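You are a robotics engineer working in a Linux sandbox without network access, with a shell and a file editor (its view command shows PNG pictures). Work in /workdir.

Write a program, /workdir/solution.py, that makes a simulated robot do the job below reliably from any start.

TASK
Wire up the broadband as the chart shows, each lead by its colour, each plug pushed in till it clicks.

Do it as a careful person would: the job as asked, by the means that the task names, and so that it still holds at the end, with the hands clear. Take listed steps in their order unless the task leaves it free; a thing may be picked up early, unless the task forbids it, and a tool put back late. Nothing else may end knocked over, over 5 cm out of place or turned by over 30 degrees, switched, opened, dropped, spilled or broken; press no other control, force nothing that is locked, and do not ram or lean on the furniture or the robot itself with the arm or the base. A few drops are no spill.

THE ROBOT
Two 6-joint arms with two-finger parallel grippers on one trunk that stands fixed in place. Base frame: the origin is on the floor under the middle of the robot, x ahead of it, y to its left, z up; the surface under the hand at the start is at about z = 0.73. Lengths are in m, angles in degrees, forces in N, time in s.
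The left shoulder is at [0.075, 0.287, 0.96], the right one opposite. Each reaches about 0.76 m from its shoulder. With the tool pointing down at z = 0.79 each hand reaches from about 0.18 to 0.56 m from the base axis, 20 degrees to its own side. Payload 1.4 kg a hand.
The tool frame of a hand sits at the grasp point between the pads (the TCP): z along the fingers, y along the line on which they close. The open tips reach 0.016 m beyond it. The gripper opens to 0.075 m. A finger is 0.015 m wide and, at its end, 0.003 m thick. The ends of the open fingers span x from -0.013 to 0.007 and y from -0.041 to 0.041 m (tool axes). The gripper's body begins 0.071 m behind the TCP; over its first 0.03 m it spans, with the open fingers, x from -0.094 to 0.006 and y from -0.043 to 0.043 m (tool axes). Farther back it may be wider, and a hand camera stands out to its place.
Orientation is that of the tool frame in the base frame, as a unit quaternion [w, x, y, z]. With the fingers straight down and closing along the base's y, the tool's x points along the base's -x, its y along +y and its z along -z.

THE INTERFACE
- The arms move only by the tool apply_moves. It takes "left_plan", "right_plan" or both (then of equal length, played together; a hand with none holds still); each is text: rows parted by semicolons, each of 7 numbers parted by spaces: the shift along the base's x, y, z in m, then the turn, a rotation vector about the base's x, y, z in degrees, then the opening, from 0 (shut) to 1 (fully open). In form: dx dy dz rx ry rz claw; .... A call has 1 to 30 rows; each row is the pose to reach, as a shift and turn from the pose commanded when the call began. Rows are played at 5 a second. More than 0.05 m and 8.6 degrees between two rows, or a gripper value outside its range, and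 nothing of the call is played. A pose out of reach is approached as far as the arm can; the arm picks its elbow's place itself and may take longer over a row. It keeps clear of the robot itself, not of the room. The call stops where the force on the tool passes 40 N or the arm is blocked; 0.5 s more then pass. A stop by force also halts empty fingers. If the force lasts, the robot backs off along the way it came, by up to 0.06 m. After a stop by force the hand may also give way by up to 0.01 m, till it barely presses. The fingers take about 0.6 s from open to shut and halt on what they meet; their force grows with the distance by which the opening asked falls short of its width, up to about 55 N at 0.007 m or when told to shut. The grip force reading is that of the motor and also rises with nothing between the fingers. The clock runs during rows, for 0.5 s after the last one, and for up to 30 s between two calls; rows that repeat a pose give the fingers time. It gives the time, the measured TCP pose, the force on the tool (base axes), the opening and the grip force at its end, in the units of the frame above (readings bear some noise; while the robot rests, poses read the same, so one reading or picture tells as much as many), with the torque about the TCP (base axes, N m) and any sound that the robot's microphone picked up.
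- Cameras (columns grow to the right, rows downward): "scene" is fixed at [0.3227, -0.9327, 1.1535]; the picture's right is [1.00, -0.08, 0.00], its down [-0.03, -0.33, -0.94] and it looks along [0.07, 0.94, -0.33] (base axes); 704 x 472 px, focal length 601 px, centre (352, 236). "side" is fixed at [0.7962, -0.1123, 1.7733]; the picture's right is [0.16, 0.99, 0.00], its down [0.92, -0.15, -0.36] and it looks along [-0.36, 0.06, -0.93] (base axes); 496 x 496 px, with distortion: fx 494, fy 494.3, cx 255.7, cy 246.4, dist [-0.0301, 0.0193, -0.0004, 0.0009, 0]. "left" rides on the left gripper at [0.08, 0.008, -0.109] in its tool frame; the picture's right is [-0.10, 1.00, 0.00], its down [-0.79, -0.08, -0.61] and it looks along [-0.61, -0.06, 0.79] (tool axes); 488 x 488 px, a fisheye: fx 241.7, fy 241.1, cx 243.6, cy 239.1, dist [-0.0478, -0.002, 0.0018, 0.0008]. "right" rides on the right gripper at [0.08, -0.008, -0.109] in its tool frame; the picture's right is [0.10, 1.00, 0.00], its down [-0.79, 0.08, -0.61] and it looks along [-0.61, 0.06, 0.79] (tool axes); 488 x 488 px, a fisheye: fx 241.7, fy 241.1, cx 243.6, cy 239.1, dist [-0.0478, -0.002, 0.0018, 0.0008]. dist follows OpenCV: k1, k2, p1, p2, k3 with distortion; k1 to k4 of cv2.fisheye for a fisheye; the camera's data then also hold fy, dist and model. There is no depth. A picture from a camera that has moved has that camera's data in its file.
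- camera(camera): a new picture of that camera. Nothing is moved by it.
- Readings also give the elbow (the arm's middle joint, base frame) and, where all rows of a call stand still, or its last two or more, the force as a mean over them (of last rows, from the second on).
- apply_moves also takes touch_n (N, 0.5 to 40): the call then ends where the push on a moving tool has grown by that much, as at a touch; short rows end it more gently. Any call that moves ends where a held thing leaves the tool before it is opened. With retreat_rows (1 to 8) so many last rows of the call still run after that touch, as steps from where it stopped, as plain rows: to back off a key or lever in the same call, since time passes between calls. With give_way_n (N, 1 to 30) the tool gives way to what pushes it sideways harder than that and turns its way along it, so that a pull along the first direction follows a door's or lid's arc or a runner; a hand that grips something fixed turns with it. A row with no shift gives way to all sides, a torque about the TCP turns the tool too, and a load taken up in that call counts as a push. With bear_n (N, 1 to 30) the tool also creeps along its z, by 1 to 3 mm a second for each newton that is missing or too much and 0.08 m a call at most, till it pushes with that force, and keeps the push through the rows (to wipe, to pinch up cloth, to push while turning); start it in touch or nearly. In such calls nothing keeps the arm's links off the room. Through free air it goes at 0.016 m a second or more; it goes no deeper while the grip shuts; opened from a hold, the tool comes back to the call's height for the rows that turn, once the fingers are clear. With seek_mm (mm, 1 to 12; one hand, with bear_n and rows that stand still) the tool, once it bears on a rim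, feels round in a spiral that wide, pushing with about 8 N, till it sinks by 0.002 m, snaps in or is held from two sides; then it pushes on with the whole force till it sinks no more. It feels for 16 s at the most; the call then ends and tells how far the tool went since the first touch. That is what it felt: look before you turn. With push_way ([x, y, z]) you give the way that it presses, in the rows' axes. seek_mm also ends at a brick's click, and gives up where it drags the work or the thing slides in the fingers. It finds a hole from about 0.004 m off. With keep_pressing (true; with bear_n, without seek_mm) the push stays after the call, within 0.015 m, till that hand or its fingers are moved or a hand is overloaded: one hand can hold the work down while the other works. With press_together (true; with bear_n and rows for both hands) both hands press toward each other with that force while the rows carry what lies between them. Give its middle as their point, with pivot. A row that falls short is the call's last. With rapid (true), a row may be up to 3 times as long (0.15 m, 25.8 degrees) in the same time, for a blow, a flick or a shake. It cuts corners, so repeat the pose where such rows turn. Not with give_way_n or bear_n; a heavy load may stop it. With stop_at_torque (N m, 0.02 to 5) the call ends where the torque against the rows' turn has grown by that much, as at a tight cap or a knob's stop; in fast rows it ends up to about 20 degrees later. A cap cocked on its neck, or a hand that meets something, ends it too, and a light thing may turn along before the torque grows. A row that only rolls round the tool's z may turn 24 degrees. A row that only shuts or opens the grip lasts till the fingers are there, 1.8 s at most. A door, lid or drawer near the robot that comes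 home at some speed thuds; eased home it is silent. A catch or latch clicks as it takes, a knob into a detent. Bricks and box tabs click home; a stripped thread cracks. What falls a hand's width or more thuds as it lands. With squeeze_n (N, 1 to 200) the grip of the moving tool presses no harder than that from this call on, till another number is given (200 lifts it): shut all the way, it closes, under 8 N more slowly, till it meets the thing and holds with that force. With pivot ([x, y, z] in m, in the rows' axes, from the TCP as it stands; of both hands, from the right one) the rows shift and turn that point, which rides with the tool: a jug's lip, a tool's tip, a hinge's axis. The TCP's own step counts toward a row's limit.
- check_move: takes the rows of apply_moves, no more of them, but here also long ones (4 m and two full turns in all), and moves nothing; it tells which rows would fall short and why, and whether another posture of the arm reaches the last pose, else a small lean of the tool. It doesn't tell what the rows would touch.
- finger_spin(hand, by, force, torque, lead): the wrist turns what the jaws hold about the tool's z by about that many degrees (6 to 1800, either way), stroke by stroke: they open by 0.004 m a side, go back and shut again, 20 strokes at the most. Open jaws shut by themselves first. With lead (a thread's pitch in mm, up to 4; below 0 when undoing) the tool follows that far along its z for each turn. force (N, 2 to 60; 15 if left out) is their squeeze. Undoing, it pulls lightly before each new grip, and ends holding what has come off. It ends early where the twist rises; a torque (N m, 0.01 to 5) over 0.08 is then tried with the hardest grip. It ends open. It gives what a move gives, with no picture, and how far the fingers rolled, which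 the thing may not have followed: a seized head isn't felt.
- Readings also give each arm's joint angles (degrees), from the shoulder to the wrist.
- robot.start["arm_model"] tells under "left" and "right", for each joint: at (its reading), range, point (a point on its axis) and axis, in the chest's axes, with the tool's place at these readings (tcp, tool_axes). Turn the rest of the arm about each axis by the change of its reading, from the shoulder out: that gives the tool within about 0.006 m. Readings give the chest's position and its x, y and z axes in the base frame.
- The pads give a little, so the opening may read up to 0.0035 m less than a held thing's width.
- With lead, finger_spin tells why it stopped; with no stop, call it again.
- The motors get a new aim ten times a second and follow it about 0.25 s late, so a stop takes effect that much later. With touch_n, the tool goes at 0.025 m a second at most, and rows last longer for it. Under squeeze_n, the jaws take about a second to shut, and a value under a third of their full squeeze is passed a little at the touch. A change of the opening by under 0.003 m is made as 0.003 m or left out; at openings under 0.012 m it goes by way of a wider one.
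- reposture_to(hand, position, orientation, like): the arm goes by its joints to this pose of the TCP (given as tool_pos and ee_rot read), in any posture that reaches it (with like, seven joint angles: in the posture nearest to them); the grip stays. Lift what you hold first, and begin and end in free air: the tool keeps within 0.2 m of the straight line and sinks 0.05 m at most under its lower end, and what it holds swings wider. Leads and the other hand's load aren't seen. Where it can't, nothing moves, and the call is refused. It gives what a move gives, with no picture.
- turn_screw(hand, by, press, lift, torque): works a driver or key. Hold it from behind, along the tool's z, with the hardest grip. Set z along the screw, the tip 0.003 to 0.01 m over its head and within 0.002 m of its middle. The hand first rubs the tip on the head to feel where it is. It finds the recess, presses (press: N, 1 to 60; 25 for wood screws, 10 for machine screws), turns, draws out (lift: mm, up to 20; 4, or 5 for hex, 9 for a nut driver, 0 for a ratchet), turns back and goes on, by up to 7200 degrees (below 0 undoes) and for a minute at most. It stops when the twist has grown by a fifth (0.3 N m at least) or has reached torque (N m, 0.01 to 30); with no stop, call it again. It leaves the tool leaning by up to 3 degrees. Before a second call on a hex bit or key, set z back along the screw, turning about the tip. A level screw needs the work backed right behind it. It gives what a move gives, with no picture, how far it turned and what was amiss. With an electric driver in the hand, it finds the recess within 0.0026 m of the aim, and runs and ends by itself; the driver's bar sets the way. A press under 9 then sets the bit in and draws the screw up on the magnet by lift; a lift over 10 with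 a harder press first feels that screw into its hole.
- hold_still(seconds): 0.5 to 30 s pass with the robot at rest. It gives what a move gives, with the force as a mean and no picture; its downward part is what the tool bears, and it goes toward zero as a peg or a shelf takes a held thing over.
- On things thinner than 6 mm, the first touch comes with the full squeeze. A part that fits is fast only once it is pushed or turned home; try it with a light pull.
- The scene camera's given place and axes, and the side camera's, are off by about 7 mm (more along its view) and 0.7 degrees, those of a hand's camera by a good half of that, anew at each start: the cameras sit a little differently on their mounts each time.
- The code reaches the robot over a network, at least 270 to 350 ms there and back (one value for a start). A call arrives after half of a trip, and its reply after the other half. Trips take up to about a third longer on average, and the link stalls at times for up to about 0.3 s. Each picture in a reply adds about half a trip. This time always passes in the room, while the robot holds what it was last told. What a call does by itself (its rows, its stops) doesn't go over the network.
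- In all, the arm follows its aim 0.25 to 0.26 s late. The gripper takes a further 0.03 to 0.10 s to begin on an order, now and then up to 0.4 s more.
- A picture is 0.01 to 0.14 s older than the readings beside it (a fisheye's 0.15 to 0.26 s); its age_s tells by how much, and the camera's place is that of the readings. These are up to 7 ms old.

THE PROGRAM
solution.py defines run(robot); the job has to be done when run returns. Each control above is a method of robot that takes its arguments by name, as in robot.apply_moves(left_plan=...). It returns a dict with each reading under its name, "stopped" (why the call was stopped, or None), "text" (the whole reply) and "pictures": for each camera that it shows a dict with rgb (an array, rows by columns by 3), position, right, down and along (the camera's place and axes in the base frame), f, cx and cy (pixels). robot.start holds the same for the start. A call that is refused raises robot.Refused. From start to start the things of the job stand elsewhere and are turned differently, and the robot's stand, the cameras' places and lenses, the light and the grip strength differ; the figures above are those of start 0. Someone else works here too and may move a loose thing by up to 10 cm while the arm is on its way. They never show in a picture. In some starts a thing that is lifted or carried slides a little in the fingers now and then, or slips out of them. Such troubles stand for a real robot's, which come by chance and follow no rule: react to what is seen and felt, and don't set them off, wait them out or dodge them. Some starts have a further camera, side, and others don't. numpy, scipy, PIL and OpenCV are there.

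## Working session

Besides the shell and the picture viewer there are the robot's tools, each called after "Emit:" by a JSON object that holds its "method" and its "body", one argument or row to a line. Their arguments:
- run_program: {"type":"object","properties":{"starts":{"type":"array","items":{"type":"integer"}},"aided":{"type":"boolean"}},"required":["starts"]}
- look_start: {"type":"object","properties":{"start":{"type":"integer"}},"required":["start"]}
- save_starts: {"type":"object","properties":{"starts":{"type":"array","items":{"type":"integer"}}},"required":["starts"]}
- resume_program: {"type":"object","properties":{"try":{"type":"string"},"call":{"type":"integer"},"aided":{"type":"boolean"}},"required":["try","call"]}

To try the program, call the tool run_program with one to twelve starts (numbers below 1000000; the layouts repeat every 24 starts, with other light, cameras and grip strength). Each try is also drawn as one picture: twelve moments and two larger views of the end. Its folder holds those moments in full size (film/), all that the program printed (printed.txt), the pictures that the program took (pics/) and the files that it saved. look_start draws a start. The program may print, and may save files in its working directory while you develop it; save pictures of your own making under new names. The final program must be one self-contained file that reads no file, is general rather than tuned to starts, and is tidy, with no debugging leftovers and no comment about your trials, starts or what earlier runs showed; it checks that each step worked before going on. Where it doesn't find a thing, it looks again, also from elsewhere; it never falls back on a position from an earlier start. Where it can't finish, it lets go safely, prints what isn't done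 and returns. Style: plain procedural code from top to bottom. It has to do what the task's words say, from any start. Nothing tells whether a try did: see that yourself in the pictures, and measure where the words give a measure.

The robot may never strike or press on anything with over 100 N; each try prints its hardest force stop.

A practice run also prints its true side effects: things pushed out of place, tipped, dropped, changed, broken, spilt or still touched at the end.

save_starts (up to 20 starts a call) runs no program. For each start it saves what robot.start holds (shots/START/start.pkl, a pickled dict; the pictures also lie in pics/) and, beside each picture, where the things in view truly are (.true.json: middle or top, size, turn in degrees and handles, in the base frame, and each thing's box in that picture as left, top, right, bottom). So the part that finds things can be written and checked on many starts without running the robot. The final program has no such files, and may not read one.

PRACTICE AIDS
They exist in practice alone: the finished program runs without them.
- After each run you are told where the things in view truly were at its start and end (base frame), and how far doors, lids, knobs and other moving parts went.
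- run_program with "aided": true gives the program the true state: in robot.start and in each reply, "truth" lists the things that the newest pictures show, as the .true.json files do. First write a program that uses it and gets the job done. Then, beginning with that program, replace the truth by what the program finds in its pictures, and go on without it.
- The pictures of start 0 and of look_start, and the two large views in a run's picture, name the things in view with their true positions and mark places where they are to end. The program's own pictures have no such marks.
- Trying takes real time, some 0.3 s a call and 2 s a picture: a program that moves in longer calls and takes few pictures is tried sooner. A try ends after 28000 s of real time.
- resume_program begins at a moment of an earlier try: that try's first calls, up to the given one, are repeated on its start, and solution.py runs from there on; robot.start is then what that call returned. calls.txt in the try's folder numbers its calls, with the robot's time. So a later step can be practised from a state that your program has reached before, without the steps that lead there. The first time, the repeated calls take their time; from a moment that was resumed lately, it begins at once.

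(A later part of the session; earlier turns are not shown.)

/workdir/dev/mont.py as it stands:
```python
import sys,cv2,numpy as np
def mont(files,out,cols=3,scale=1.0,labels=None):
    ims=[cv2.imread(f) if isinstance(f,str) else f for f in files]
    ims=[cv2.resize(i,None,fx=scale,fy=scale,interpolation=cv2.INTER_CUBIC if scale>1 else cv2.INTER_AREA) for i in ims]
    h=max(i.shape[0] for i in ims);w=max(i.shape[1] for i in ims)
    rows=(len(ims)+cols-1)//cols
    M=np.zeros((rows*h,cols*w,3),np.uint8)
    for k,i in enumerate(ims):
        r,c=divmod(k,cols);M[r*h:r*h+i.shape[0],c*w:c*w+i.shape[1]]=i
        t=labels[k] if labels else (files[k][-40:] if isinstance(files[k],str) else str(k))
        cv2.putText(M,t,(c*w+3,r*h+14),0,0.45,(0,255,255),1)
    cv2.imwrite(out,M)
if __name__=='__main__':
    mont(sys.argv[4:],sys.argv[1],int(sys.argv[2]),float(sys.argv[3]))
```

Emit:
{"method": "run_program", "body": {
  "starts": [49,52,54,55,56,57],
  "aided": true
}}

```text
start 49: the program ran to its end; ended at 609 s after 378 calls; force stops 0; side effects: none; picture: runs/024_start49/film.png
truly, at the start (base frame, m): yellow lead middle [0.351, -0.116, 0.732]; yellow plug middle [0.423, -0.005, 0.736], turned -55.0 degrees; yellow plug middle [0.479, -0.084, 0.736], turned -55.0 degrees; blue lead middle [0.321, 0.086, 0.732]; blue plug middle [0.436, 0.151, 0.736], turned -82.0 degrees; blue plug middle [0.45, 0.056, 0.736], turned -82.0 degrees; black lead middle [0.337, -0.332, 0.733]; black plug middle [0.449, -0.271, 0.736], turned -85.0 degrees; black plug middle [0.466, -0.366, 0.736], turned -85.0 degrees; red lead middle [0.32, 0.262, 0.732]; red plug middle [0.449, 0.29, 0.736], turned -99.0 degrees; red plug middle [0.433, 0.195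, 0.736], turned -99.0 degrees; white lead middle [0.361, -0.282, 0.732]; white plug middle [0.481, -0.232, 0.735], turned -89.0 degrees; white plug middle [0.482, -0.328, 0.734], turned -89.0 degrees
truly, at the end (base frame, m): yellow lead middle [0.49, -0.04, 0.751]; yellow plug middle [0.547, 0.065, 0.776], turned -90.0 degrees; yellow plug middle [0.649, -0.085, 0.776], turned -90.0 degrees; blue lead middle [0.439, -0.11, 0.752]; blue plug middle [0.547, 0.007, 0.776], turned -90.0 degrees; blue plug middle [0.547, -0.227, 0.776], turned -90.0 degrees; black lead middle [0.495, -0.246, 0.757]; black plug middle [0.648, -0.139, 0.776], turned -89.0 degrees; black plug middle [0.546, -0.372, 0.776], turned -91.0 degrees; red lead middle [0.428, 0.179, 0.753]; red plug middle [0.547, 0.24, 0.776], turned -90.0 degrees; red plug middle [0.547, 0.123, 0.776], turned -90.0 degrees; white lead middle [0.453, -0.342, 0.756]; white plug middle [0.545, -0.428, 0.776], turned -90.0 degrees; white plug middle [0.544, -0.283, 0.776], turned -89.0 degrees; thumb nut middle [0.33, -0.65, 0.741], turned -90.0 degrees

start 52: the program ran to its end; ended at 485 s after 306 calls; force stops 0; side effects: none; picture: runs/024_start52/film.png
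truly, at the start (base frame, m): yellow lead middle [0.378, -0.071, 0.734]; yellow plug middle [0.493, -0.012, 0.736], turned -85.0 degrees; yellow plug middle [0.501, -0.108, 0.736], turned -85.0 degrees; blue lead middle [0.274, -0.025, 0.732]; blue plug middle [0.378, 0.057, 0.736], turned -73.0 degrees; blue plug middle [0.406, -0.035, 0.736], turned -73.0 degrees; black lead middle [0.354, -0.369, 0.732]; black plug middle [0.468, -0.306, 0.736], turned -83.0 degrees; black plug middle [0.48, -0.402, 0.736], turned -83.0 degrees; red lead middle [0.306, 0.229, 0.732]; red plug middle [0.435, 0.257, 0.736], turned -99.0 degrees; red plug middle [0.42, 0.162, 0.736], turned -99.0 degrees; white lead middle [0.314, -0.154, 0.732]; white plug middle [0.436, -0.107, 0.735], turned -91.0 degrees; white plug middle [0.433, -0.203, 0.734], turned -91.0 degrees
truly, at the end (base frame, m): yellow lead middle [0.489, 0.014, 0.757]; yellow plug middle [0.547, 0.115, 0.776], turned -90.0 degrees; yellow plug middle [0.649, -0.035, 0.776], turned -90.0 degrees; blue lead middle [0.439, -0.057, 0.751]; blue plug middle [0.547, 0.057, 0.776], turned -90.0 degrees; blue plug middle [0.548, -0.177, 0.776], turned -90.0 degrees; black lead middle [0.497, -0.187, 0.753]; black plug middle [0.648, -0.089, 0.776], turned -90.0 degrees; black plug middle [0.546, -0.322, 0.776], turned -90.0 degrees; red lead middle [0.427, 0.229, 0.753]; red plug middle [0.547, 0.29, 0.776], turned -90.0 degrees; red plug middle [0.547, 0.173, 0.776], turned -90.0 degrees; white lead middle [0.448, -0.298, 0.753]; white plug middle [0.546, -0.378, 0.776], turned -90.0 degrees; white plug middle [0.544, -0.233, 0.776], turned -90.0 degrees; thumb nut middle [0.33, -0.6, 0.741], turned -90.0 degrees

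start 54: the program ran to its end; ended at 887 s after 508 calls; force stops 2, the hardest at 40 N; side effects: none; picture: runs/024_start54/film.png
truly, at the start (base frame, m): yellow lead middle [0.335, -0.032, 0.732]; yellow plug middle [0.452, 0.03, 0.736], turned -83.0 degrees; yellow plug middle [0.463, -0.065, 0.736], turned -83.0 degrees; blue lead middle [0.352, 0.162, 0.732]; blue plug middle [0.48, 0.195, 0.736], turned -97.0 degrees; blue plug middle [0.468, 0.099, 0.736], turned -97.0 degrees; black lead middle [0.29, -0.354, 0.733]; black plug middle [0.411, -0.291, 0.736], turned -81.0 degrees; black plug middle [0.409, -0.393, 0.736], turned -85.0 degrees; red lead middle [0.372, 0.345, 0.732]; red plug middle [0.503, 0.33, 0.736], turned -118.0 degrees; red plug middle [0.458, 0.245, 0.736], turned -118.0 degrees; white lead middle [0.37, -0.266, 0.732]; white plug middle [0.479, -0.19, 0.735], turned -77.0 degrees; white plug middle [0.495, -0.285, 0.734], turned -74.0 degrees
truly, at the end (base frame, m): yellow lead middle [0.512, 0.012, 0.764]; yellow plug middle [0.547, 0.115, 0.776], turned -88.0 degrees; yellow plug middle [0.649, -0.035, 0.776], turned -90.0 degrees; blue lead middle [0.438, -0.063, 0.751]; blue plug middle [0.546, 0.057, 0.776], turned -89.0 degrees; blue plug middle [0.547, -0.176, 0.776], turned -90.0 degrees; black lead middle [0.497, -0.189, 0.752]; black plug middle [0.648, -0.089, 0.776], turned -90.0 degrees; black plug middle [0.546, -0.322, 0.776], turned -90.0 degrees; red lead middle [0.427, 0.229, 0.752]; red plug middle [0.547, 0.29, 0.775], turned -90.0 degrees; red plug middle [0.547, 0.173, 0.776], turned -90.0 degrees; white lead middle [0.449, -0.292, 0.75]; white plug middle [0.545, -0.378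, 0.776], turned -90.0 degrees; white plug middle [0.544, -0.234, 0.775], turned -87.0 degrees; thumb nut middle [0.33, -0.6, 0.741], turned -90.0 degrees

start 55: the program ran to its end; ended at 930 s after 525 calls; force stops 0; side effects: none; picture: runs/024_start55/film.png
truly, at the start (base frame, m): yellow lead middle [0.347, 0.058, 0.732]; yellow plug middle [0.475, 0.091, 0.736], turned -98.0 degrees; yellow plug middle [0.463, -0.004, 0.736], turned -98.0 degrees; blue lead middle [0.327, 0.172, 0.732]; blue plug middle [0.43, 0.252, 0.736], turned -73.0 degrees; blue plug middle [0.458, 0.16, 0.736], turned -73.0 degrees; black lead middle [0.317, -0.354, 0.732]; black plug middle [0.39, -0.246, 0.736], turned -56.0 degrees; black plug middle [0.444, -0.326, 0.736], turned -56.0 degrees; red lead middle [0.355, 0.39, 0.732]; red plug middle [0.475, 0.444, 0.736], turned -87.0 degrees; red plug middle [0.48, 0.348, 0.736], turned -87.0 degrees; white lead middle [0.366, -0.182, 0.732]; white plug middle [0.477, -0.115, 0.735], turned -81.0 degrees; white plug middle [0.492, -0.21, 0.734], turned -81.0 degrees; thumb nut middle [0.33, -0.55, 0.741], turned -90.0 degrees
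truly, at the end (base frame, m): yellow lead middle [0.49, 0.063, 0.751]; yellow plug middle [0.547, 0.165, 0.776], turned -89.0 degrees; yellow plug middle [0.649, 0.015, 0.776], turned -90.0 degrees; blue lead middle [0.486, -0.025, 0.762]; blue plug middle [0.547, 0.107, 0.776], turned -90.0 degrees; blue plug middle [0.547, -0.127, 0.776], turned -90.0 degrees; black lead middle [0.502, -0.157, 0.762]; black plug middle [0.648, -0.039, 0.776], turned -90.0 degrees; black plug middle [0.546, -0.272, 0.776], turned -90.0 degrees; red lead middle [0.427, 0.28, 0.752]; red plug middle [0.547, 0.34, 0.776], turned -89.0 degrees; red plug middle [0.547, 0.223, 0.776], turned -89.0 degrees; white lead middle [0.443, -0.25, 0.754]; white plug middle [0.545, -0.327, 0.776], turned -93.0 degrees; white plug middle [0.543, -0.186, 0.776], turned -81.0 degrees; thumb nut middle [0.33, -0.55, 0.741], turned -90.0 degrees

start 56: the program ran to its end; ended at 505 s after 323 calls; force stops 0; side effects: none; picture: runs/024_start56/film.png
truly, at the start (base frame, m): yellow lead middle [0.335, 0.083, 0.733]; yellow plug middle [0.472, 0.069, 0.736], turned -125.0 degrees; yellow plug middle [0.418, -0.01, 0.736], turned -125.0 degrees; blue lead middle [0.256, 0.096, 0.732]; blue plug middle [0.382, 0.134, 0.736], turned -95.0 degrees; blue plug middle [0.375, 0.038, 0.736], turned -95.0 degrees; black lead middle [0.332, -0.294, 0.732]; black plug middle [0.462, -0.294, 0.736], turned -112.0 degrees; black plug middle [0.427, -0.383, 0.736], turned -112.0 degrees; red lead middle [0.296, 0.325, 0.732]; red plug middle [0.42, 0.37, 0.736], turned -91.0 degrees; red plug middle [0.418, 0.274, 0.736], turned -92.0 degrees; white lead middle [0.357, -0.113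, 0.732]; white plug middle [0.484, -0.083, 0.735], turned -98.0 degrees; white plug middle [0.469, -0.177, 0.734], turned -98.0 degrees
truly, at the end (base frame, m): yellow lead middle [0.492, 0.056, 0.752]; yellow plug middle [0.547, 0.165, 0.776], turned -90.0 degrees; yellow plug middle [0.649, 0.015, 0.776], turned -90.0 degrees; blue lead middle [0.438, -0.009, 0.752]; blue plug middle [0.547, 0.107, 0.776], turned -89.0 degrees; blue plug middle [0.548, -0.127, 0.776], turned -90.0 degrees; black lead middle [0.497, -0.137, 0.753]; black plug middle [0.648, -0.039, 0.776], turned -90.0 degrees; black plug middle [0.546, -0.272, 0.776], turned -90.0 degrees; red lead middle [0.428, 0.279, 0.753]; red plug middle [0.547, 0.34, 0.776], turned -90.0 degrees; red plug middle [0.547, 0.223, 0.776], turned -90.0 degrees; white lead middle [0.448, -0.247, 0.753]; white plug middle [0.546, -0.328, 0.776], turned -90.0 degrees; white plug middle [0.544, -0.183, 0.776], turned -90.0 degrees; thumb nut middle [0.33, -0.55, 0.741], turned -90.0 degrees

start 57: the program ran to its end; ended at 659 s after 404 calls; force stops 1, the hardest at 40 N; side effects: none; picture: runs/024_start57/film.png
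truly, at the start (base frame, m): yellow lead middle [0.292, 0.057, 0.732]; yellow plug middle [0.423, 0.046, 0.736], turned -112.0 degrees; yellow plug middle [0.383, -0.04, 0.736], turned -116.0 degrees; blue lead middle [0.28, 0.161, 0.734]; blue plug middle [0.408, 0.216, 0.736], turned -80.0 degrees; blue plug middle [0.395, 0.127, 0.736], turned -79.0 degrees; black lead middle [0.324, -0.276, 0.732]; black plug middle [0.454, -0.283, 0.736], turned -113.0 degrees; black plug middle [0.415, -0.37, 0.736], turned -114.0 degrees; red lead middle [0.327, 0.338, 0.732]; red plug middle [0.457, 0.364, 0.736], turned -100.0 degrees; red plug middle [0.44, 0.269, 0.736], turned -100.0 degrees; white lead middle [0.28, -0.207, 0.734]; white plug middle [0.397, -0.147, 0.735], turned -79.0 degrees; white plug middle [0.399, -0.228, 0.735], turned -78.0 degrees
truly, at the end (base frame, m): yellow lead middle [0.439, 0.013, 0.751]; yellow plug middle [0.497, 0.115, 0.776], turned -90.0 degrees; yellow plug middle [0.599, -0.035, 0.776], turned -90.0 degrees; blue lead middle [0.389, -0.06, 0.752]; blue plug middle [0.497, 0.057, 0.776], turned -90.0 degrees; blue plug middle [0.498, -0.177, 0.776], turned -90.0 degrees; black lead middle [0.449, -0.208, 0.755]; black plug middle [0.598, -0.089, 0.776], turned -90.0 degrees; black plug middle [0.496, -0.322, 0.776], turned -90.0 degrees; red lead middle [0.377, 0.23, 0.752]; red plug middle [0.497, 0.29, 0.776], turned -89.0 degrees; red plug middle [0.497, 0.174, 0.776], turned -91.0 degrees; white lead middle [0.421, -0.262, 0.759]; white plug middle [0.496, -0.378, 0.776], turned -90.0 degrees; white plug middle [0.494, -0.232, 0.776], turned -92.0 degrees; thumb nut middle [0.35, -0.6, 0.741], turned -90.0 degrees
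```

```bash
cd /workdir; dev/rep.sh 024 | cut -c1-400; cd dev; python mont.py ../view/a.png 2 1.0 $(for s in 54 55; do ls ../runs/024_start$s/film/11_*; done)
```

```text
== 024_start49 [378 609s] END
[32 43s] survey
@56 whi/DRI #18r [ -75 -248 ] 0 -> put off/lost
@83 whi/DRI #26r [ -75 -248 ] 1 S g24.0/p0 off[0.14, -0.49, 18.53] -> not gripped
@169 whi/DRI #49r [ -76 -248 ] 1 S g2.5/p14 -> shifted
@184 whi/DRI #51r [-143 -250 ] 2 g12.0/p36 HELD#53 s6.7 fit[-1.2, 2.2, -8.0] true[-1.9, 1.8, -9.0] P-[ 9.1 -2.2 -0.7] 22 went [ 3.8 -2.3 -3.5] n (-3.8 1.2 0.4) tilt -1 STOP(press) P-[0 0 0] 28 went [-1.3 -1.7 0.2] HELD#57 s6.7 fit[-1.2, 2.2, -8.0] true[-2.2, 1.8, -9.0] P+ -> home
    [280 452s] HOME? #80 USB [-2.8  2.7] true-est nose [-0.25  0.   -0.41
@220 whi/BAC #62r [ -77 -153 ] 0 g15.0/p36 P-[12. 1.1 0.7] 22 went [5.9 1.3 0.7] n (-6.0 -2.0 -1.0) tilt 0 STOP(press) P-[0 0 0] 28 went [-0.6 0.8 1.1] P-[11.9 1.4 0.9] 22 went [ 4.6 0.3 -3.3] n (-5.0 -2.0 -1.0) tilt 0 STOP(press) P-[0 0 0] 28 went [-0.9 0.3 0.5] P-[10.7 0.3 -0. ] 22 went [ 3.9 1.8 -4.7] n (-4.0 -1.0 2.0) tilt 0 STOP(press) P-[0 0 0] 28 went [0.1 0. 1.1] P+ -> home
plain: 8
== 024_start52 [306 485s] END
[32 43s] survey
plain: 10
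== 024_start54 [508 887s] END
[32 45s] survey
@32 bla/BAC #12r [-149 -362 ] 8 g10.9/p36 P-[12.3 -0.1 -0.2] 22 went [10.6 1.3 0.3] n (-5.3 0.0 -0.4) tilt 1 STOP(press) P+ -> home
@58 whi/DRI #19r [ -61 -255 ] 15 g11.8/p36 HELD#21 s4.8 fit[-0.0, -0.6, -0.0] true[-3.7, -1.0, 0.0] P-[9.2 0.4 0.4] 22 went [ 6.3 -0.3 1.7] n (-6.8 -0.8 -1.0) tilt 0 STOP(press) P+ -> home
@134 blu/DRI #40r [-95 129 ] -8 -> moved
@139 blu/DRI #42r [-87 135 ] -8 ERR[-6.04 -6.5  -0.5 ] g31.1/p36 off[0.88, 0.53, 21.8] -> not gripped
@200 red/TEL #58l [-54 355 ] 15 g14.0/p36 off[4.02, -0.07, 2.52] P-[13.8 -1. -0.5] 22 went [10.5 -1. -0.7] n (-2.1 1.0 0.3) tilt -3 STOP(press) P-[0 0 0] 28 went [ 1.1 -2. 0.8] STOP(press) P+ -> home
@228 blu/DRI #65r [-107 117 ] -6 ERR[ 9.46  6.44 -0.5 ] g31.1/p36 off[2.94, 6.21, 36.76] -> not gripped
@260 blu/ROU #75l [-100 113 ] 55 S g13.7/p14 off[2.45, -1.53, 10.4] -> shifted
@303 blu/ROU #84l [-88 133 ] 53 S g15.1/p14 off[0.31, 0.95, 18.77] -> not gripped
@312 blu/ROU #86l [-88 134 ] 52 S g15.4/p0 off[1.92, 1.74, 19.57] -> not gripped
@324 blu/ROU #88l [-88 133 ] 52 g14.3/p36 W HELD#90 s5.5 fit[-1.0, -1.6, -0.0] true[-5.6, -0.8, 0.0] P-[15.1 -0.2 0.6] 22 went [ 8.5 0.9 -0.8] n (-9.0 1.0 -1.0) tilt 0 STOP(press) P-[0 0 0] 28 went [-0.5 4.1 0.4] STOP(press) P-[0 0 0] 28 went [0.6 2.5 0.8] STOP(press) P-[0 0 0] 28 went [0. 1.5 2.1] STOP(press) P-[0 0 0] 28 went [-0.2 1. 0.8] P-[-8.8 0. 0. ] -18 went [-8.1 4. -6.2] HELD#94 s3.7 fit
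    [382 674s] HOME? #103 USB [-2.8  0.7] true-est nose [-1.34 -0.03  0.41
[385 680s] NOT HOME ('BACKUP', 'USB')
    [408 713s] GUESS ('BACKUP', 'USB') [  15. -362.] -17
[408 713s] survey
    [411 718s] GUESS ('BACKUP', 'USB') [  13. -348.] -15
@408 whi/BAC #113r [ 13 -348 ] -15 UNSEEN S g0.0/p14 off[3.25, -3.31, 4.89] -> lost
    [429 749s] GUESS ('BACKUP', 'USB') [  14. -344.] -12
[429 749s] survey
    [432 755s] GUESS ('BACKUP', 'USB') [  15. -352.] -11
@429 whi/BAC #119r [ 15 -352 ] -11 UNSEEN S g10.4/p14 -> shifted
@444 whi/BAC #122r [-149 -428 ] -74 g15.4/p36 HELD#124 s7.0 fit[-0.5, -1.5, 12.0] true[-2.5, -2.8, 14.0] P-[10.6 1.4 0.2] 22 went [ 4.3 0.5 -2.1] n (-5.1 -2.0 -1.8) tilt 2 STOP(press) P-[0 0 0] 28 went [-0.4 -1.3 -0.2] HELD#128 s6.6 fit[-0.5, -1.5, 12.0] true[-3.3, -2.2, 14.0] P+ -> home
plain: 6
== 024_start55 [525 929s] END
[32 46s] survey
@56 whi/DRI #18r [ -66 -230 ] 9 g11.9/p36 P-[9.5 1.4 1.3] 22 went [9.6 1.9 2. ] n (-6.8 -1.8 -1.0) tilt 0 STOP(press) P+ -> home
@132 bla/FIB #39r [-169 -265 ] 34 S g2.5/p0 -> shifted
@146 bla/FIB #42r [-256 -285 ] 119 S g10.8/p0 -> shifted
@162 bla/FIB #45r [-209 -314 ] 104 S g11.2/p14 -> shifted
@178 bla/FIB #48r [-190 -337 ] 98 S g11.2/p14 -> shifted
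@194 blu/DRI #50r [-104 140 ] 17 -> moved
@198 blu/DRI #52r [-108 137 ] 16 ERR[ 4.42  1.69 -0.5 ] g31.3/p36 off[2.86, 4.69, 40.2] -> not gripped
@255 bla/FIB #68r [-199 -418 ] 100 S g11.2/p0 -> shifted
@298 blu/DRI #77r [-105 139 ] 16 -> moved
@303 blu/DRI #79r [-105 140 ] 16 g31.0/p36 off[2.94, 4.94, 43.25] -> not gripped
@310 blu/DRI #81r [-105 140 ] 17 -> moved
@314 blu/DRI #83r [-105 140 ] 17 g30.6/p36 off[2.38, 6.18, 43.04] -> not gripped
@321 blu/DRI #85r [-105 140 ] 17 -> moved
@325 blu/DRI #87r [-104 140 ] 17 g30.6/p36 off[5.51, 7.8, 43.27] -> not gripped
@332 blu/DRI #89r [-104 140 ] 17 -> moved
@336 blu/DRI #91r [-105 140 ] 17 g30.6/p36 off[3.29, 4.86, 42.61] -> not gripped
@368 blu/ROU #100l [-131 232 ] 17 HOOK S g2.2/p14 -> shifted
@408 blu/DRI #110r [-105 136 ] 63 S g2.2/p0 STOP(shift_plug) -> shifted
    [443 788s] HOME? #115 LAN [3.8 0.5] true-est nose [ -0.27 234.32   0
[446 793s] NOT HOME ('DRIVE', 'LAN')
@425 blu/DRI #113r [-118 131 ] 71 ERR[ 11.31 -11.72  -0.5 ] g13.7/p36 off[6.42, 5.33, 4.58] STOP(push_home) g31.0/p38 off[1.71, 0.32, 21.16] -> lost
[456 808s] survey
@456 blu/DRI #120r [-111 159 ] 83 S g14.0/p0 -> shifted
@473 blu/DRI #122r [-143 177 ] 80 ERR[-9.23  8.05 -0.5 ] g14.0/p36 P+ -> home
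    [505 899s] HOME? #131 USB [2.5 4.7] true-est nose [-1.78  0.72  0.39
plain: 8
== 024_start56 [323 505s] END
[32 42s] survey
@106 whi/BAC #32r [ -73 -104 ] -2 S g2.2/p14 -> shifted
plain: 10
== 024_start57 [404 659s] END
[32 42s] survey
@32 yel/FIB #12r [-129 -9 ] -26 g14.0/p36 P-[15.7 -1.3 0.9] 22 went [10.4 -1.7 2.3] n (-3.1 1.3 -1.0) tilt 0 STOP(press) P-[0 0 0] 28 went [ 1.4 -0.2 0.1] STOP(press) P+ -> home
@111 whi/BAC #33r [-109 -117 ] 30 g15.1/p36 HELD#35 s5.8 fit[-1.0, -0.4, -1.0] true[-4.1, -0.3, 0.0] P-[11.7 -0.1 -0.7] 22 went [ 7.3 0.3 -3.3] n (-8.1 0.0 0.0) tilt 0 STOP(press) P-[0 0 0] 28 went [ 0.2 -0.3 1.5] STOP(press) P-[0 0 0] 28 went [-0.1 -0.5 0.9] STOP(press) P-[0 0 0] 28 went [ 0.1 -0.5 1.5] STOP(press) P-[0 0 0] 28 went [ 0.2 -1.3 1.2] P-[-7.8 0. 0. ] -18 went [-5.1 3.9 -1.4] HELD#38
@180 red/ROU #49l [-72 300 ] -10 g14.3/p36 P-[15.5 -0.2 1. ] 22 went [16. -0.7 0.3] n (-6.1 1.0 -0.6) tilt -1 STOP(press) P+ -> home
@334 blu/ROU #90r [-108 135 ] 59 S g5.4/p14 off[4.51, 3.2, 4.97] -> shifted
plain: 8
```

View /workdir/runs/024_start55/film.png

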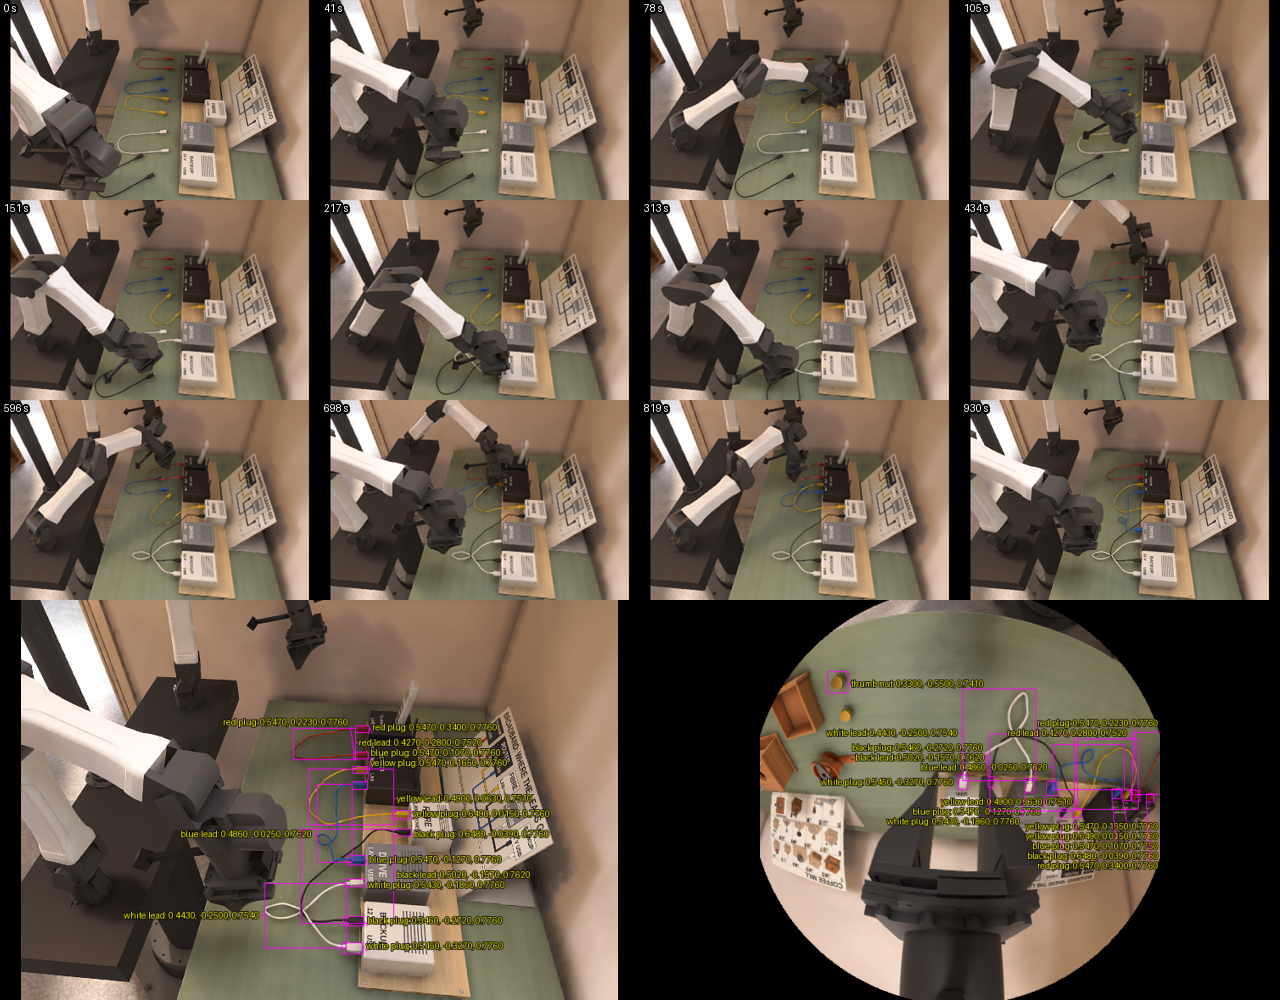

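```bash
cd /workdir; wc -l src/*.py; cat src/00_head.py src/01_const.py; cat src/60_rig.py
```

```text
   16 src/00_head.py
   39 src/01_const.py
   47 src/02_board.py
   26 src/03_font.py
  119 src/10_geom.py
   70 src/20_hand.py
  176 src/30_board.py
   48 src/40_arm.py
  258 src/50_plugs.py
   66 src/55_held.py
  148 src/60_rig.py
   97 src/70_order.py
  594 src/80_work.py
 1704 total
"""Wires up the broadband: five leads, ten plugs, each pushed home in the socket that the chart gives it.

Lengths are in mm, angles in degrees and poses are 4 x 4 matrices. The arms' readings are some degrees off, so
every picture of a hand camera is matched with a model of the board that carries the devices, and all aiming
is done in the board's frame: x into the sockets, y to the left, z up, the origin on the table.
"""
import collections
import functools
import itertools
from types import SimpleNamespace

import cv2
import numpy as np
from scipy.ndimage import gaussian_filter1d
from scipy.spatial.transform import Rotation

# The hand, in its tool frame. Of each pair the second entry is the finger on the robot's outer side.
SIDE = {'left': 1, 'right': -1}
LENS_RADIUS = 250
FINGER_TIP = 15.1
FINGER_HEIGHTS = (12, 0, -13, -26, -40, -50, -60)
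FINGER_THICKNESS = ((2.63, 4.72, 7.31, 13.0, 18.8, 23.3, 25.2), (3.89, 5.9, 8.39, 13.9, 19.7, 23.7, 23.8))
FINGER_GAP = (0.31, 1.41)
FINGER_FRONT = ((-13.0, 10), (-23.4, -5), (-32.6, -20), (-42.4, -35))
WRIST_X, WRIST_RADIUS = -41.0, 27.8
HAND_BODY = [[x, y, z] for x in (8, -60) for y in (-48, 48) for z in (-62, -95)]
HAND_WRIST = [[-35, y, z] for y in (-30, 30) for z in (-90, -150)]

BOARD_NEAR = (560, -40, 730)
GRID = 0.5
JOINTS = [0, 1, 3, 4, 5, 6]
PLUG_LEVEL = 7
FULL_OPENING = 75
BENT_ELBOW = 28
ROUNDING = 0.4
STIFFNESS = np.array([80, 80, 80, 10, 10, 10])
HAND_BALLS = [[80, 0, -109, 24], [-41, 0, -150, 40], [-41, 0, -230, 50]] + [[x, y, -85, 15] for x in (-8, -45, -80) for y in (-35, 35)]
STAND_FRONT, STAND_TOP, LEFT_BOUND = 205, 90, 500
TABLE_EDGE = -326
CRUISE = 100
BENDS = ((3, -3.5), (3, 3.5), (2, -3.2), (2, 3.2), (2, 0))
WIGGLES = (0.3, -0.3, 0.45, -0.45)
PLAYS = (16, 9)
PAD_GIVE = 1.0
PITCHES = (36, 39, 42, 33, 45, 30, 48, 51)
TIP_REST = 1.3
LEAST_FIT = {'red': 0.35, 'yellow': 0.35, 'blue': 0.41, 'black': 0.5, 'white': 0.57}
AIMS = (0, 0, 2, -2)
PUSH, HARD_PUSH, PULL = 22, 28, -18
WOOD_TINT = np.array([0.2, 0.15])
CORD_WIDTH = 4.4
SURVEYS = ((385, 0), (440, -50), (350, 30))
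INSPECTIONS = ((30, 0), (15, 8), (0, 12), (-10, 18), (-25, 24))
ROUNDS = 45
STEEP_PITCHES = (14, 0, 28, 40)


# ---------------------------------------------------------------- moving and looking

def read_tool(reading, hand):
    w, x, y, z = reading[hand + '_ee_rot']
    return pose(np.array(reading[hand + '_tool_pos']) * 1000, Rotation.from_quat([x, y, z, w]).as_rotvec(degrees=True))


def read_camera(picture):
    axes = Rotation.from_matrix(np.transpose([picture['right'], picture['down'], picture['along']]))
    return pose(np.array(picture['position']) * 1000, axes.as_rotvec(degrees=True))


def read_width(rig, hand):
    return rig.reading[hand + '_grip_width'] * 1000


def new_rig(robot):
    """All that the program knows of the robot. The errors are the board's pose and both arms' joint offsets."""
    start = robot.start
    return SimpleNamespace(
        robot=robot, reading=start, marks=board_marks(), active=None, seated=set(),
        models={hand: arm_model(start, hand) for hand in SIDE},
        openings={hand: read_width(SimpleNamespace(reading=start), hand) for hand in SIDE},
        mounts={hand: inverse(read_tool(start, hand)) @ read_camera(start['pictures'][hand]) for hand in SIDE},
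        errors=np.zeros(16), doubt=np.diag(np.square([60, 120, 3, 1] + [2, 0.6, 0.8, 2.5, 2, 3] * 2)).astype(float),
        drifts={hand: np.zeros(6) for hand in SIDE}, grounds={hand: np.zeros(3) for hand in SIDE})


def board_pose(errors):
    return pose(BOARD_NEAR + errors[:3], (0, 0, errors[3]))


def offsets_of(errors, hand):
    return errors[4:10] if hand == 'left' else errors[10:]


def modelled_tool(rig, hand, errors):
    model, angles = rig.models[hand], np.array(rig.reading[hand + '_joint angles'])[JOINTS]
    error = arm_pose(model, angles + offsets_of(errors, hand))[0] @ inverse(arm_pose(model, angles)[0])
    return inverse(board_pose(errors)) @ error @ read_tool(rig.reading, hand)


def tool_now(rig, hand):
    """Where the tool truly is, in the board's frame."""
    return nudged(modelled_tool(rig, hand, rig.errors), rig.drifts[hand])


def reading_for(rig, hand, goal):
    """The pose to be read when the tool is truly at the goal, and the joints' margin there."""
    model = rig.models[hand]
    tool = board_pose(rig.errors) @ nudged(goal, -rig.drifts[hand])
    angles, margin = arm_angles(model, tool, offsets_of(rig.errors, hand))
    return arm_pose(model, angles)[0] @ inverse(arm_pose(model, angles + offsets_of(rig.errors, hand))[0]) @ tool, margin


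def learn(rig, hand, tool):
    """Takes a measured pose of the tool into the errors; what they leave unexplained holds for the next moves."""
    errors, noise = rig.errors, np.diag(np.square([1.2, 1.2, 1.2, 0.3, 0.3, 0.3]))
    for _ in range(3):
        modelled = modelled_tool(rig, hand, errors)
        slopes = np.array([difference(modelled_tool(rig, hand, errors + 0.01 * e), modelled) for e in np.eye(16)]).T / 0.01
        gain = rig.doubt @ slopes.T @ np.linalg.inv(slopes @ rig.doubt @ slopes.T + noise)
        errors = rig.errors + gain @ (difference(tool, modelled) + slopes @ (errors - rig.errors))
    rig.errors = errors
    rig.doubt = rig.doubt - gain @ slopes @ rig.doubt + np.diag([0] * 4 + [0.001] * 12)
    rig.drifts[hand] = difference(tool, modelled_tool(rig, hand, errors))


def play(rig, hand, steps):
    """Plays rows of shift and turn at the hand's opening; gives why the call was stopped, if it was."""
    claw, row, rows = np.clip(rig.openings[hand] / FULL_OPENING, 0, 1), np.zeros(6), []
    for step in steps:
        change = step - row
        row = row + change / max(1, np.linalg.norm(change[:3]) / 49, np.linalg.norm(change[3:]) / 8.3)
        rows.append(' '.join('%.5f' % value for value in [*row[:3] / 1000, *row[3:], claw]))
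    rig.reading = rig.robot.apply_moves(**{hand + '_plan': ';'.join(rows)})
    return rig.reading['stopped']


def shift(rig, hand, step, pace=30):
    """Moves the hand by a shift and turn in the robot's axes, at so many mm a row."""
    rows = int(np.clip(np.ceil(max(np.linalg.norm(step[:3]) / pace, np.linalg.norm(step[3:]) / 6)), 1, 28))
    return play(rig, hand, [step * min(row / rows, 1) for row in range(1, rows + 2)])


def move(rig, hand, goal, pace=30):
    """Moves the tool straight to a pose in the board's frame."""
    return shift(rig, hand, difference(reading_for(rig, hand, goal)[0], read_tool(rig.reading, hand)), pace)


def set_grip(rig, hand, opening):
    rig.openings[hand] = opening
    play(rig, hand, np.zeros((2, 6)))


def snap(rig, hand):
    return prepared(rig.robot.camera(camera=hand)['pictures'][hand])


def look(rig, hand):
    """A picture with its camera's pose in the board's frame, corrected by the board wherever that shows."""
    picture, mount = snap(rig, hand), rig.mounts[hand]
    hidden = hand_mask(picture, hand, mount, read_width(rig, hand))
    prior = tool_now(rig, hand) @ mount
    camera, marks, covariance = track_board(picture, prior, rig.marks, hidden, (8, 3, 2), [3, 3, 3, 0.7, 0.7, 0.7])
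    for joint, bend in BENDS:
        if marks >= 6:
            break
        errors = rig.errors.copy()
        offsets_of(errors, hand)[joint] += bend
        guess = nudged(modelled_tool(rig, hand, errors), rig.drifts[hand]) @ mount
        other = track_board(picture, guess, rig.marks, hidden, (12, 6, 3, 2), [10, 10, 10, 3, 3, 3])
        if other[1] >= max(marks + 3, 6):
            camera, marks, covariance = other
    if marks >= 3:
        learn(rig, hand, camera @ inverse(mount))
    view = {'picture': picture, 'camera': camera if marks >= 3 else prior, 'marks': marks, 'covariance': covariance,
            'hidden': cv2.dilate(hidden.astype(np.uint8), np.ones((5, 5))) > 0}
    points = np.stack(np.broadcast_arrays(np.linspace(-150, -15, 15)[:, None], prior[1, 3] + np.linspace(-120, 120, 15), 0), -1)
    pixels = project(picture, view['camera'], points)
    tints = sample(picture['tint'], pixels)[in_view(view, pixels)]
    if len(tints) > 20:
        rig.grounds[hand] = np.median(tints, 0)
    return dict(view, ground=rig.grounds[hand])


def calibrate(rig, hand):
    """Finds how the hand's camera sits on its mount, then where the board is."""
    side, shots = SIDE[hand], []
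    for opening in (FULL_OPENING, 45, 15):
        rig.openings[hand] = opening
        shift(rig, hand, difference(pose((335, 190 * side - 30, 850)) @ tilted(0), read_tool(rig.reading, hand)))
        set_grip(rig, hand, opening)
        shots.append((snap(rig, hand), read_width(rig, hand)))
    rig.mounts[hand], share = fit_mount(hand, rig.mounts[hand], shots)
    rig.openings[hand] = FULL_OPENING
    for attempt, (y, z) in enumerate([(150, 900), (80, 920), (220, 920), (150, 950)]):
        shift(rig, hand, difference(pose((420, y * side - 30, z)) @ tilted(30), read_tool(rig.reading, hand)))
        picture, mount = snap(rig, hand), rig.mounts[hand]
        hidden = hand_mask(picture, hand, mount, read_width(rig, hand))
        rough = search_board(picture, read_tool(rig.reading, hand) @ mount, hidden, attempt)
        camera, marks, _ = track_board(picture, rough, rig.marks, hidden, (12, 6, 3, 2), [30, 30, 30, 5, 5, 5])
        if marks >= 10:
            learn(rig, hand, camera @ inverse(mount))
            return True
    return False
```

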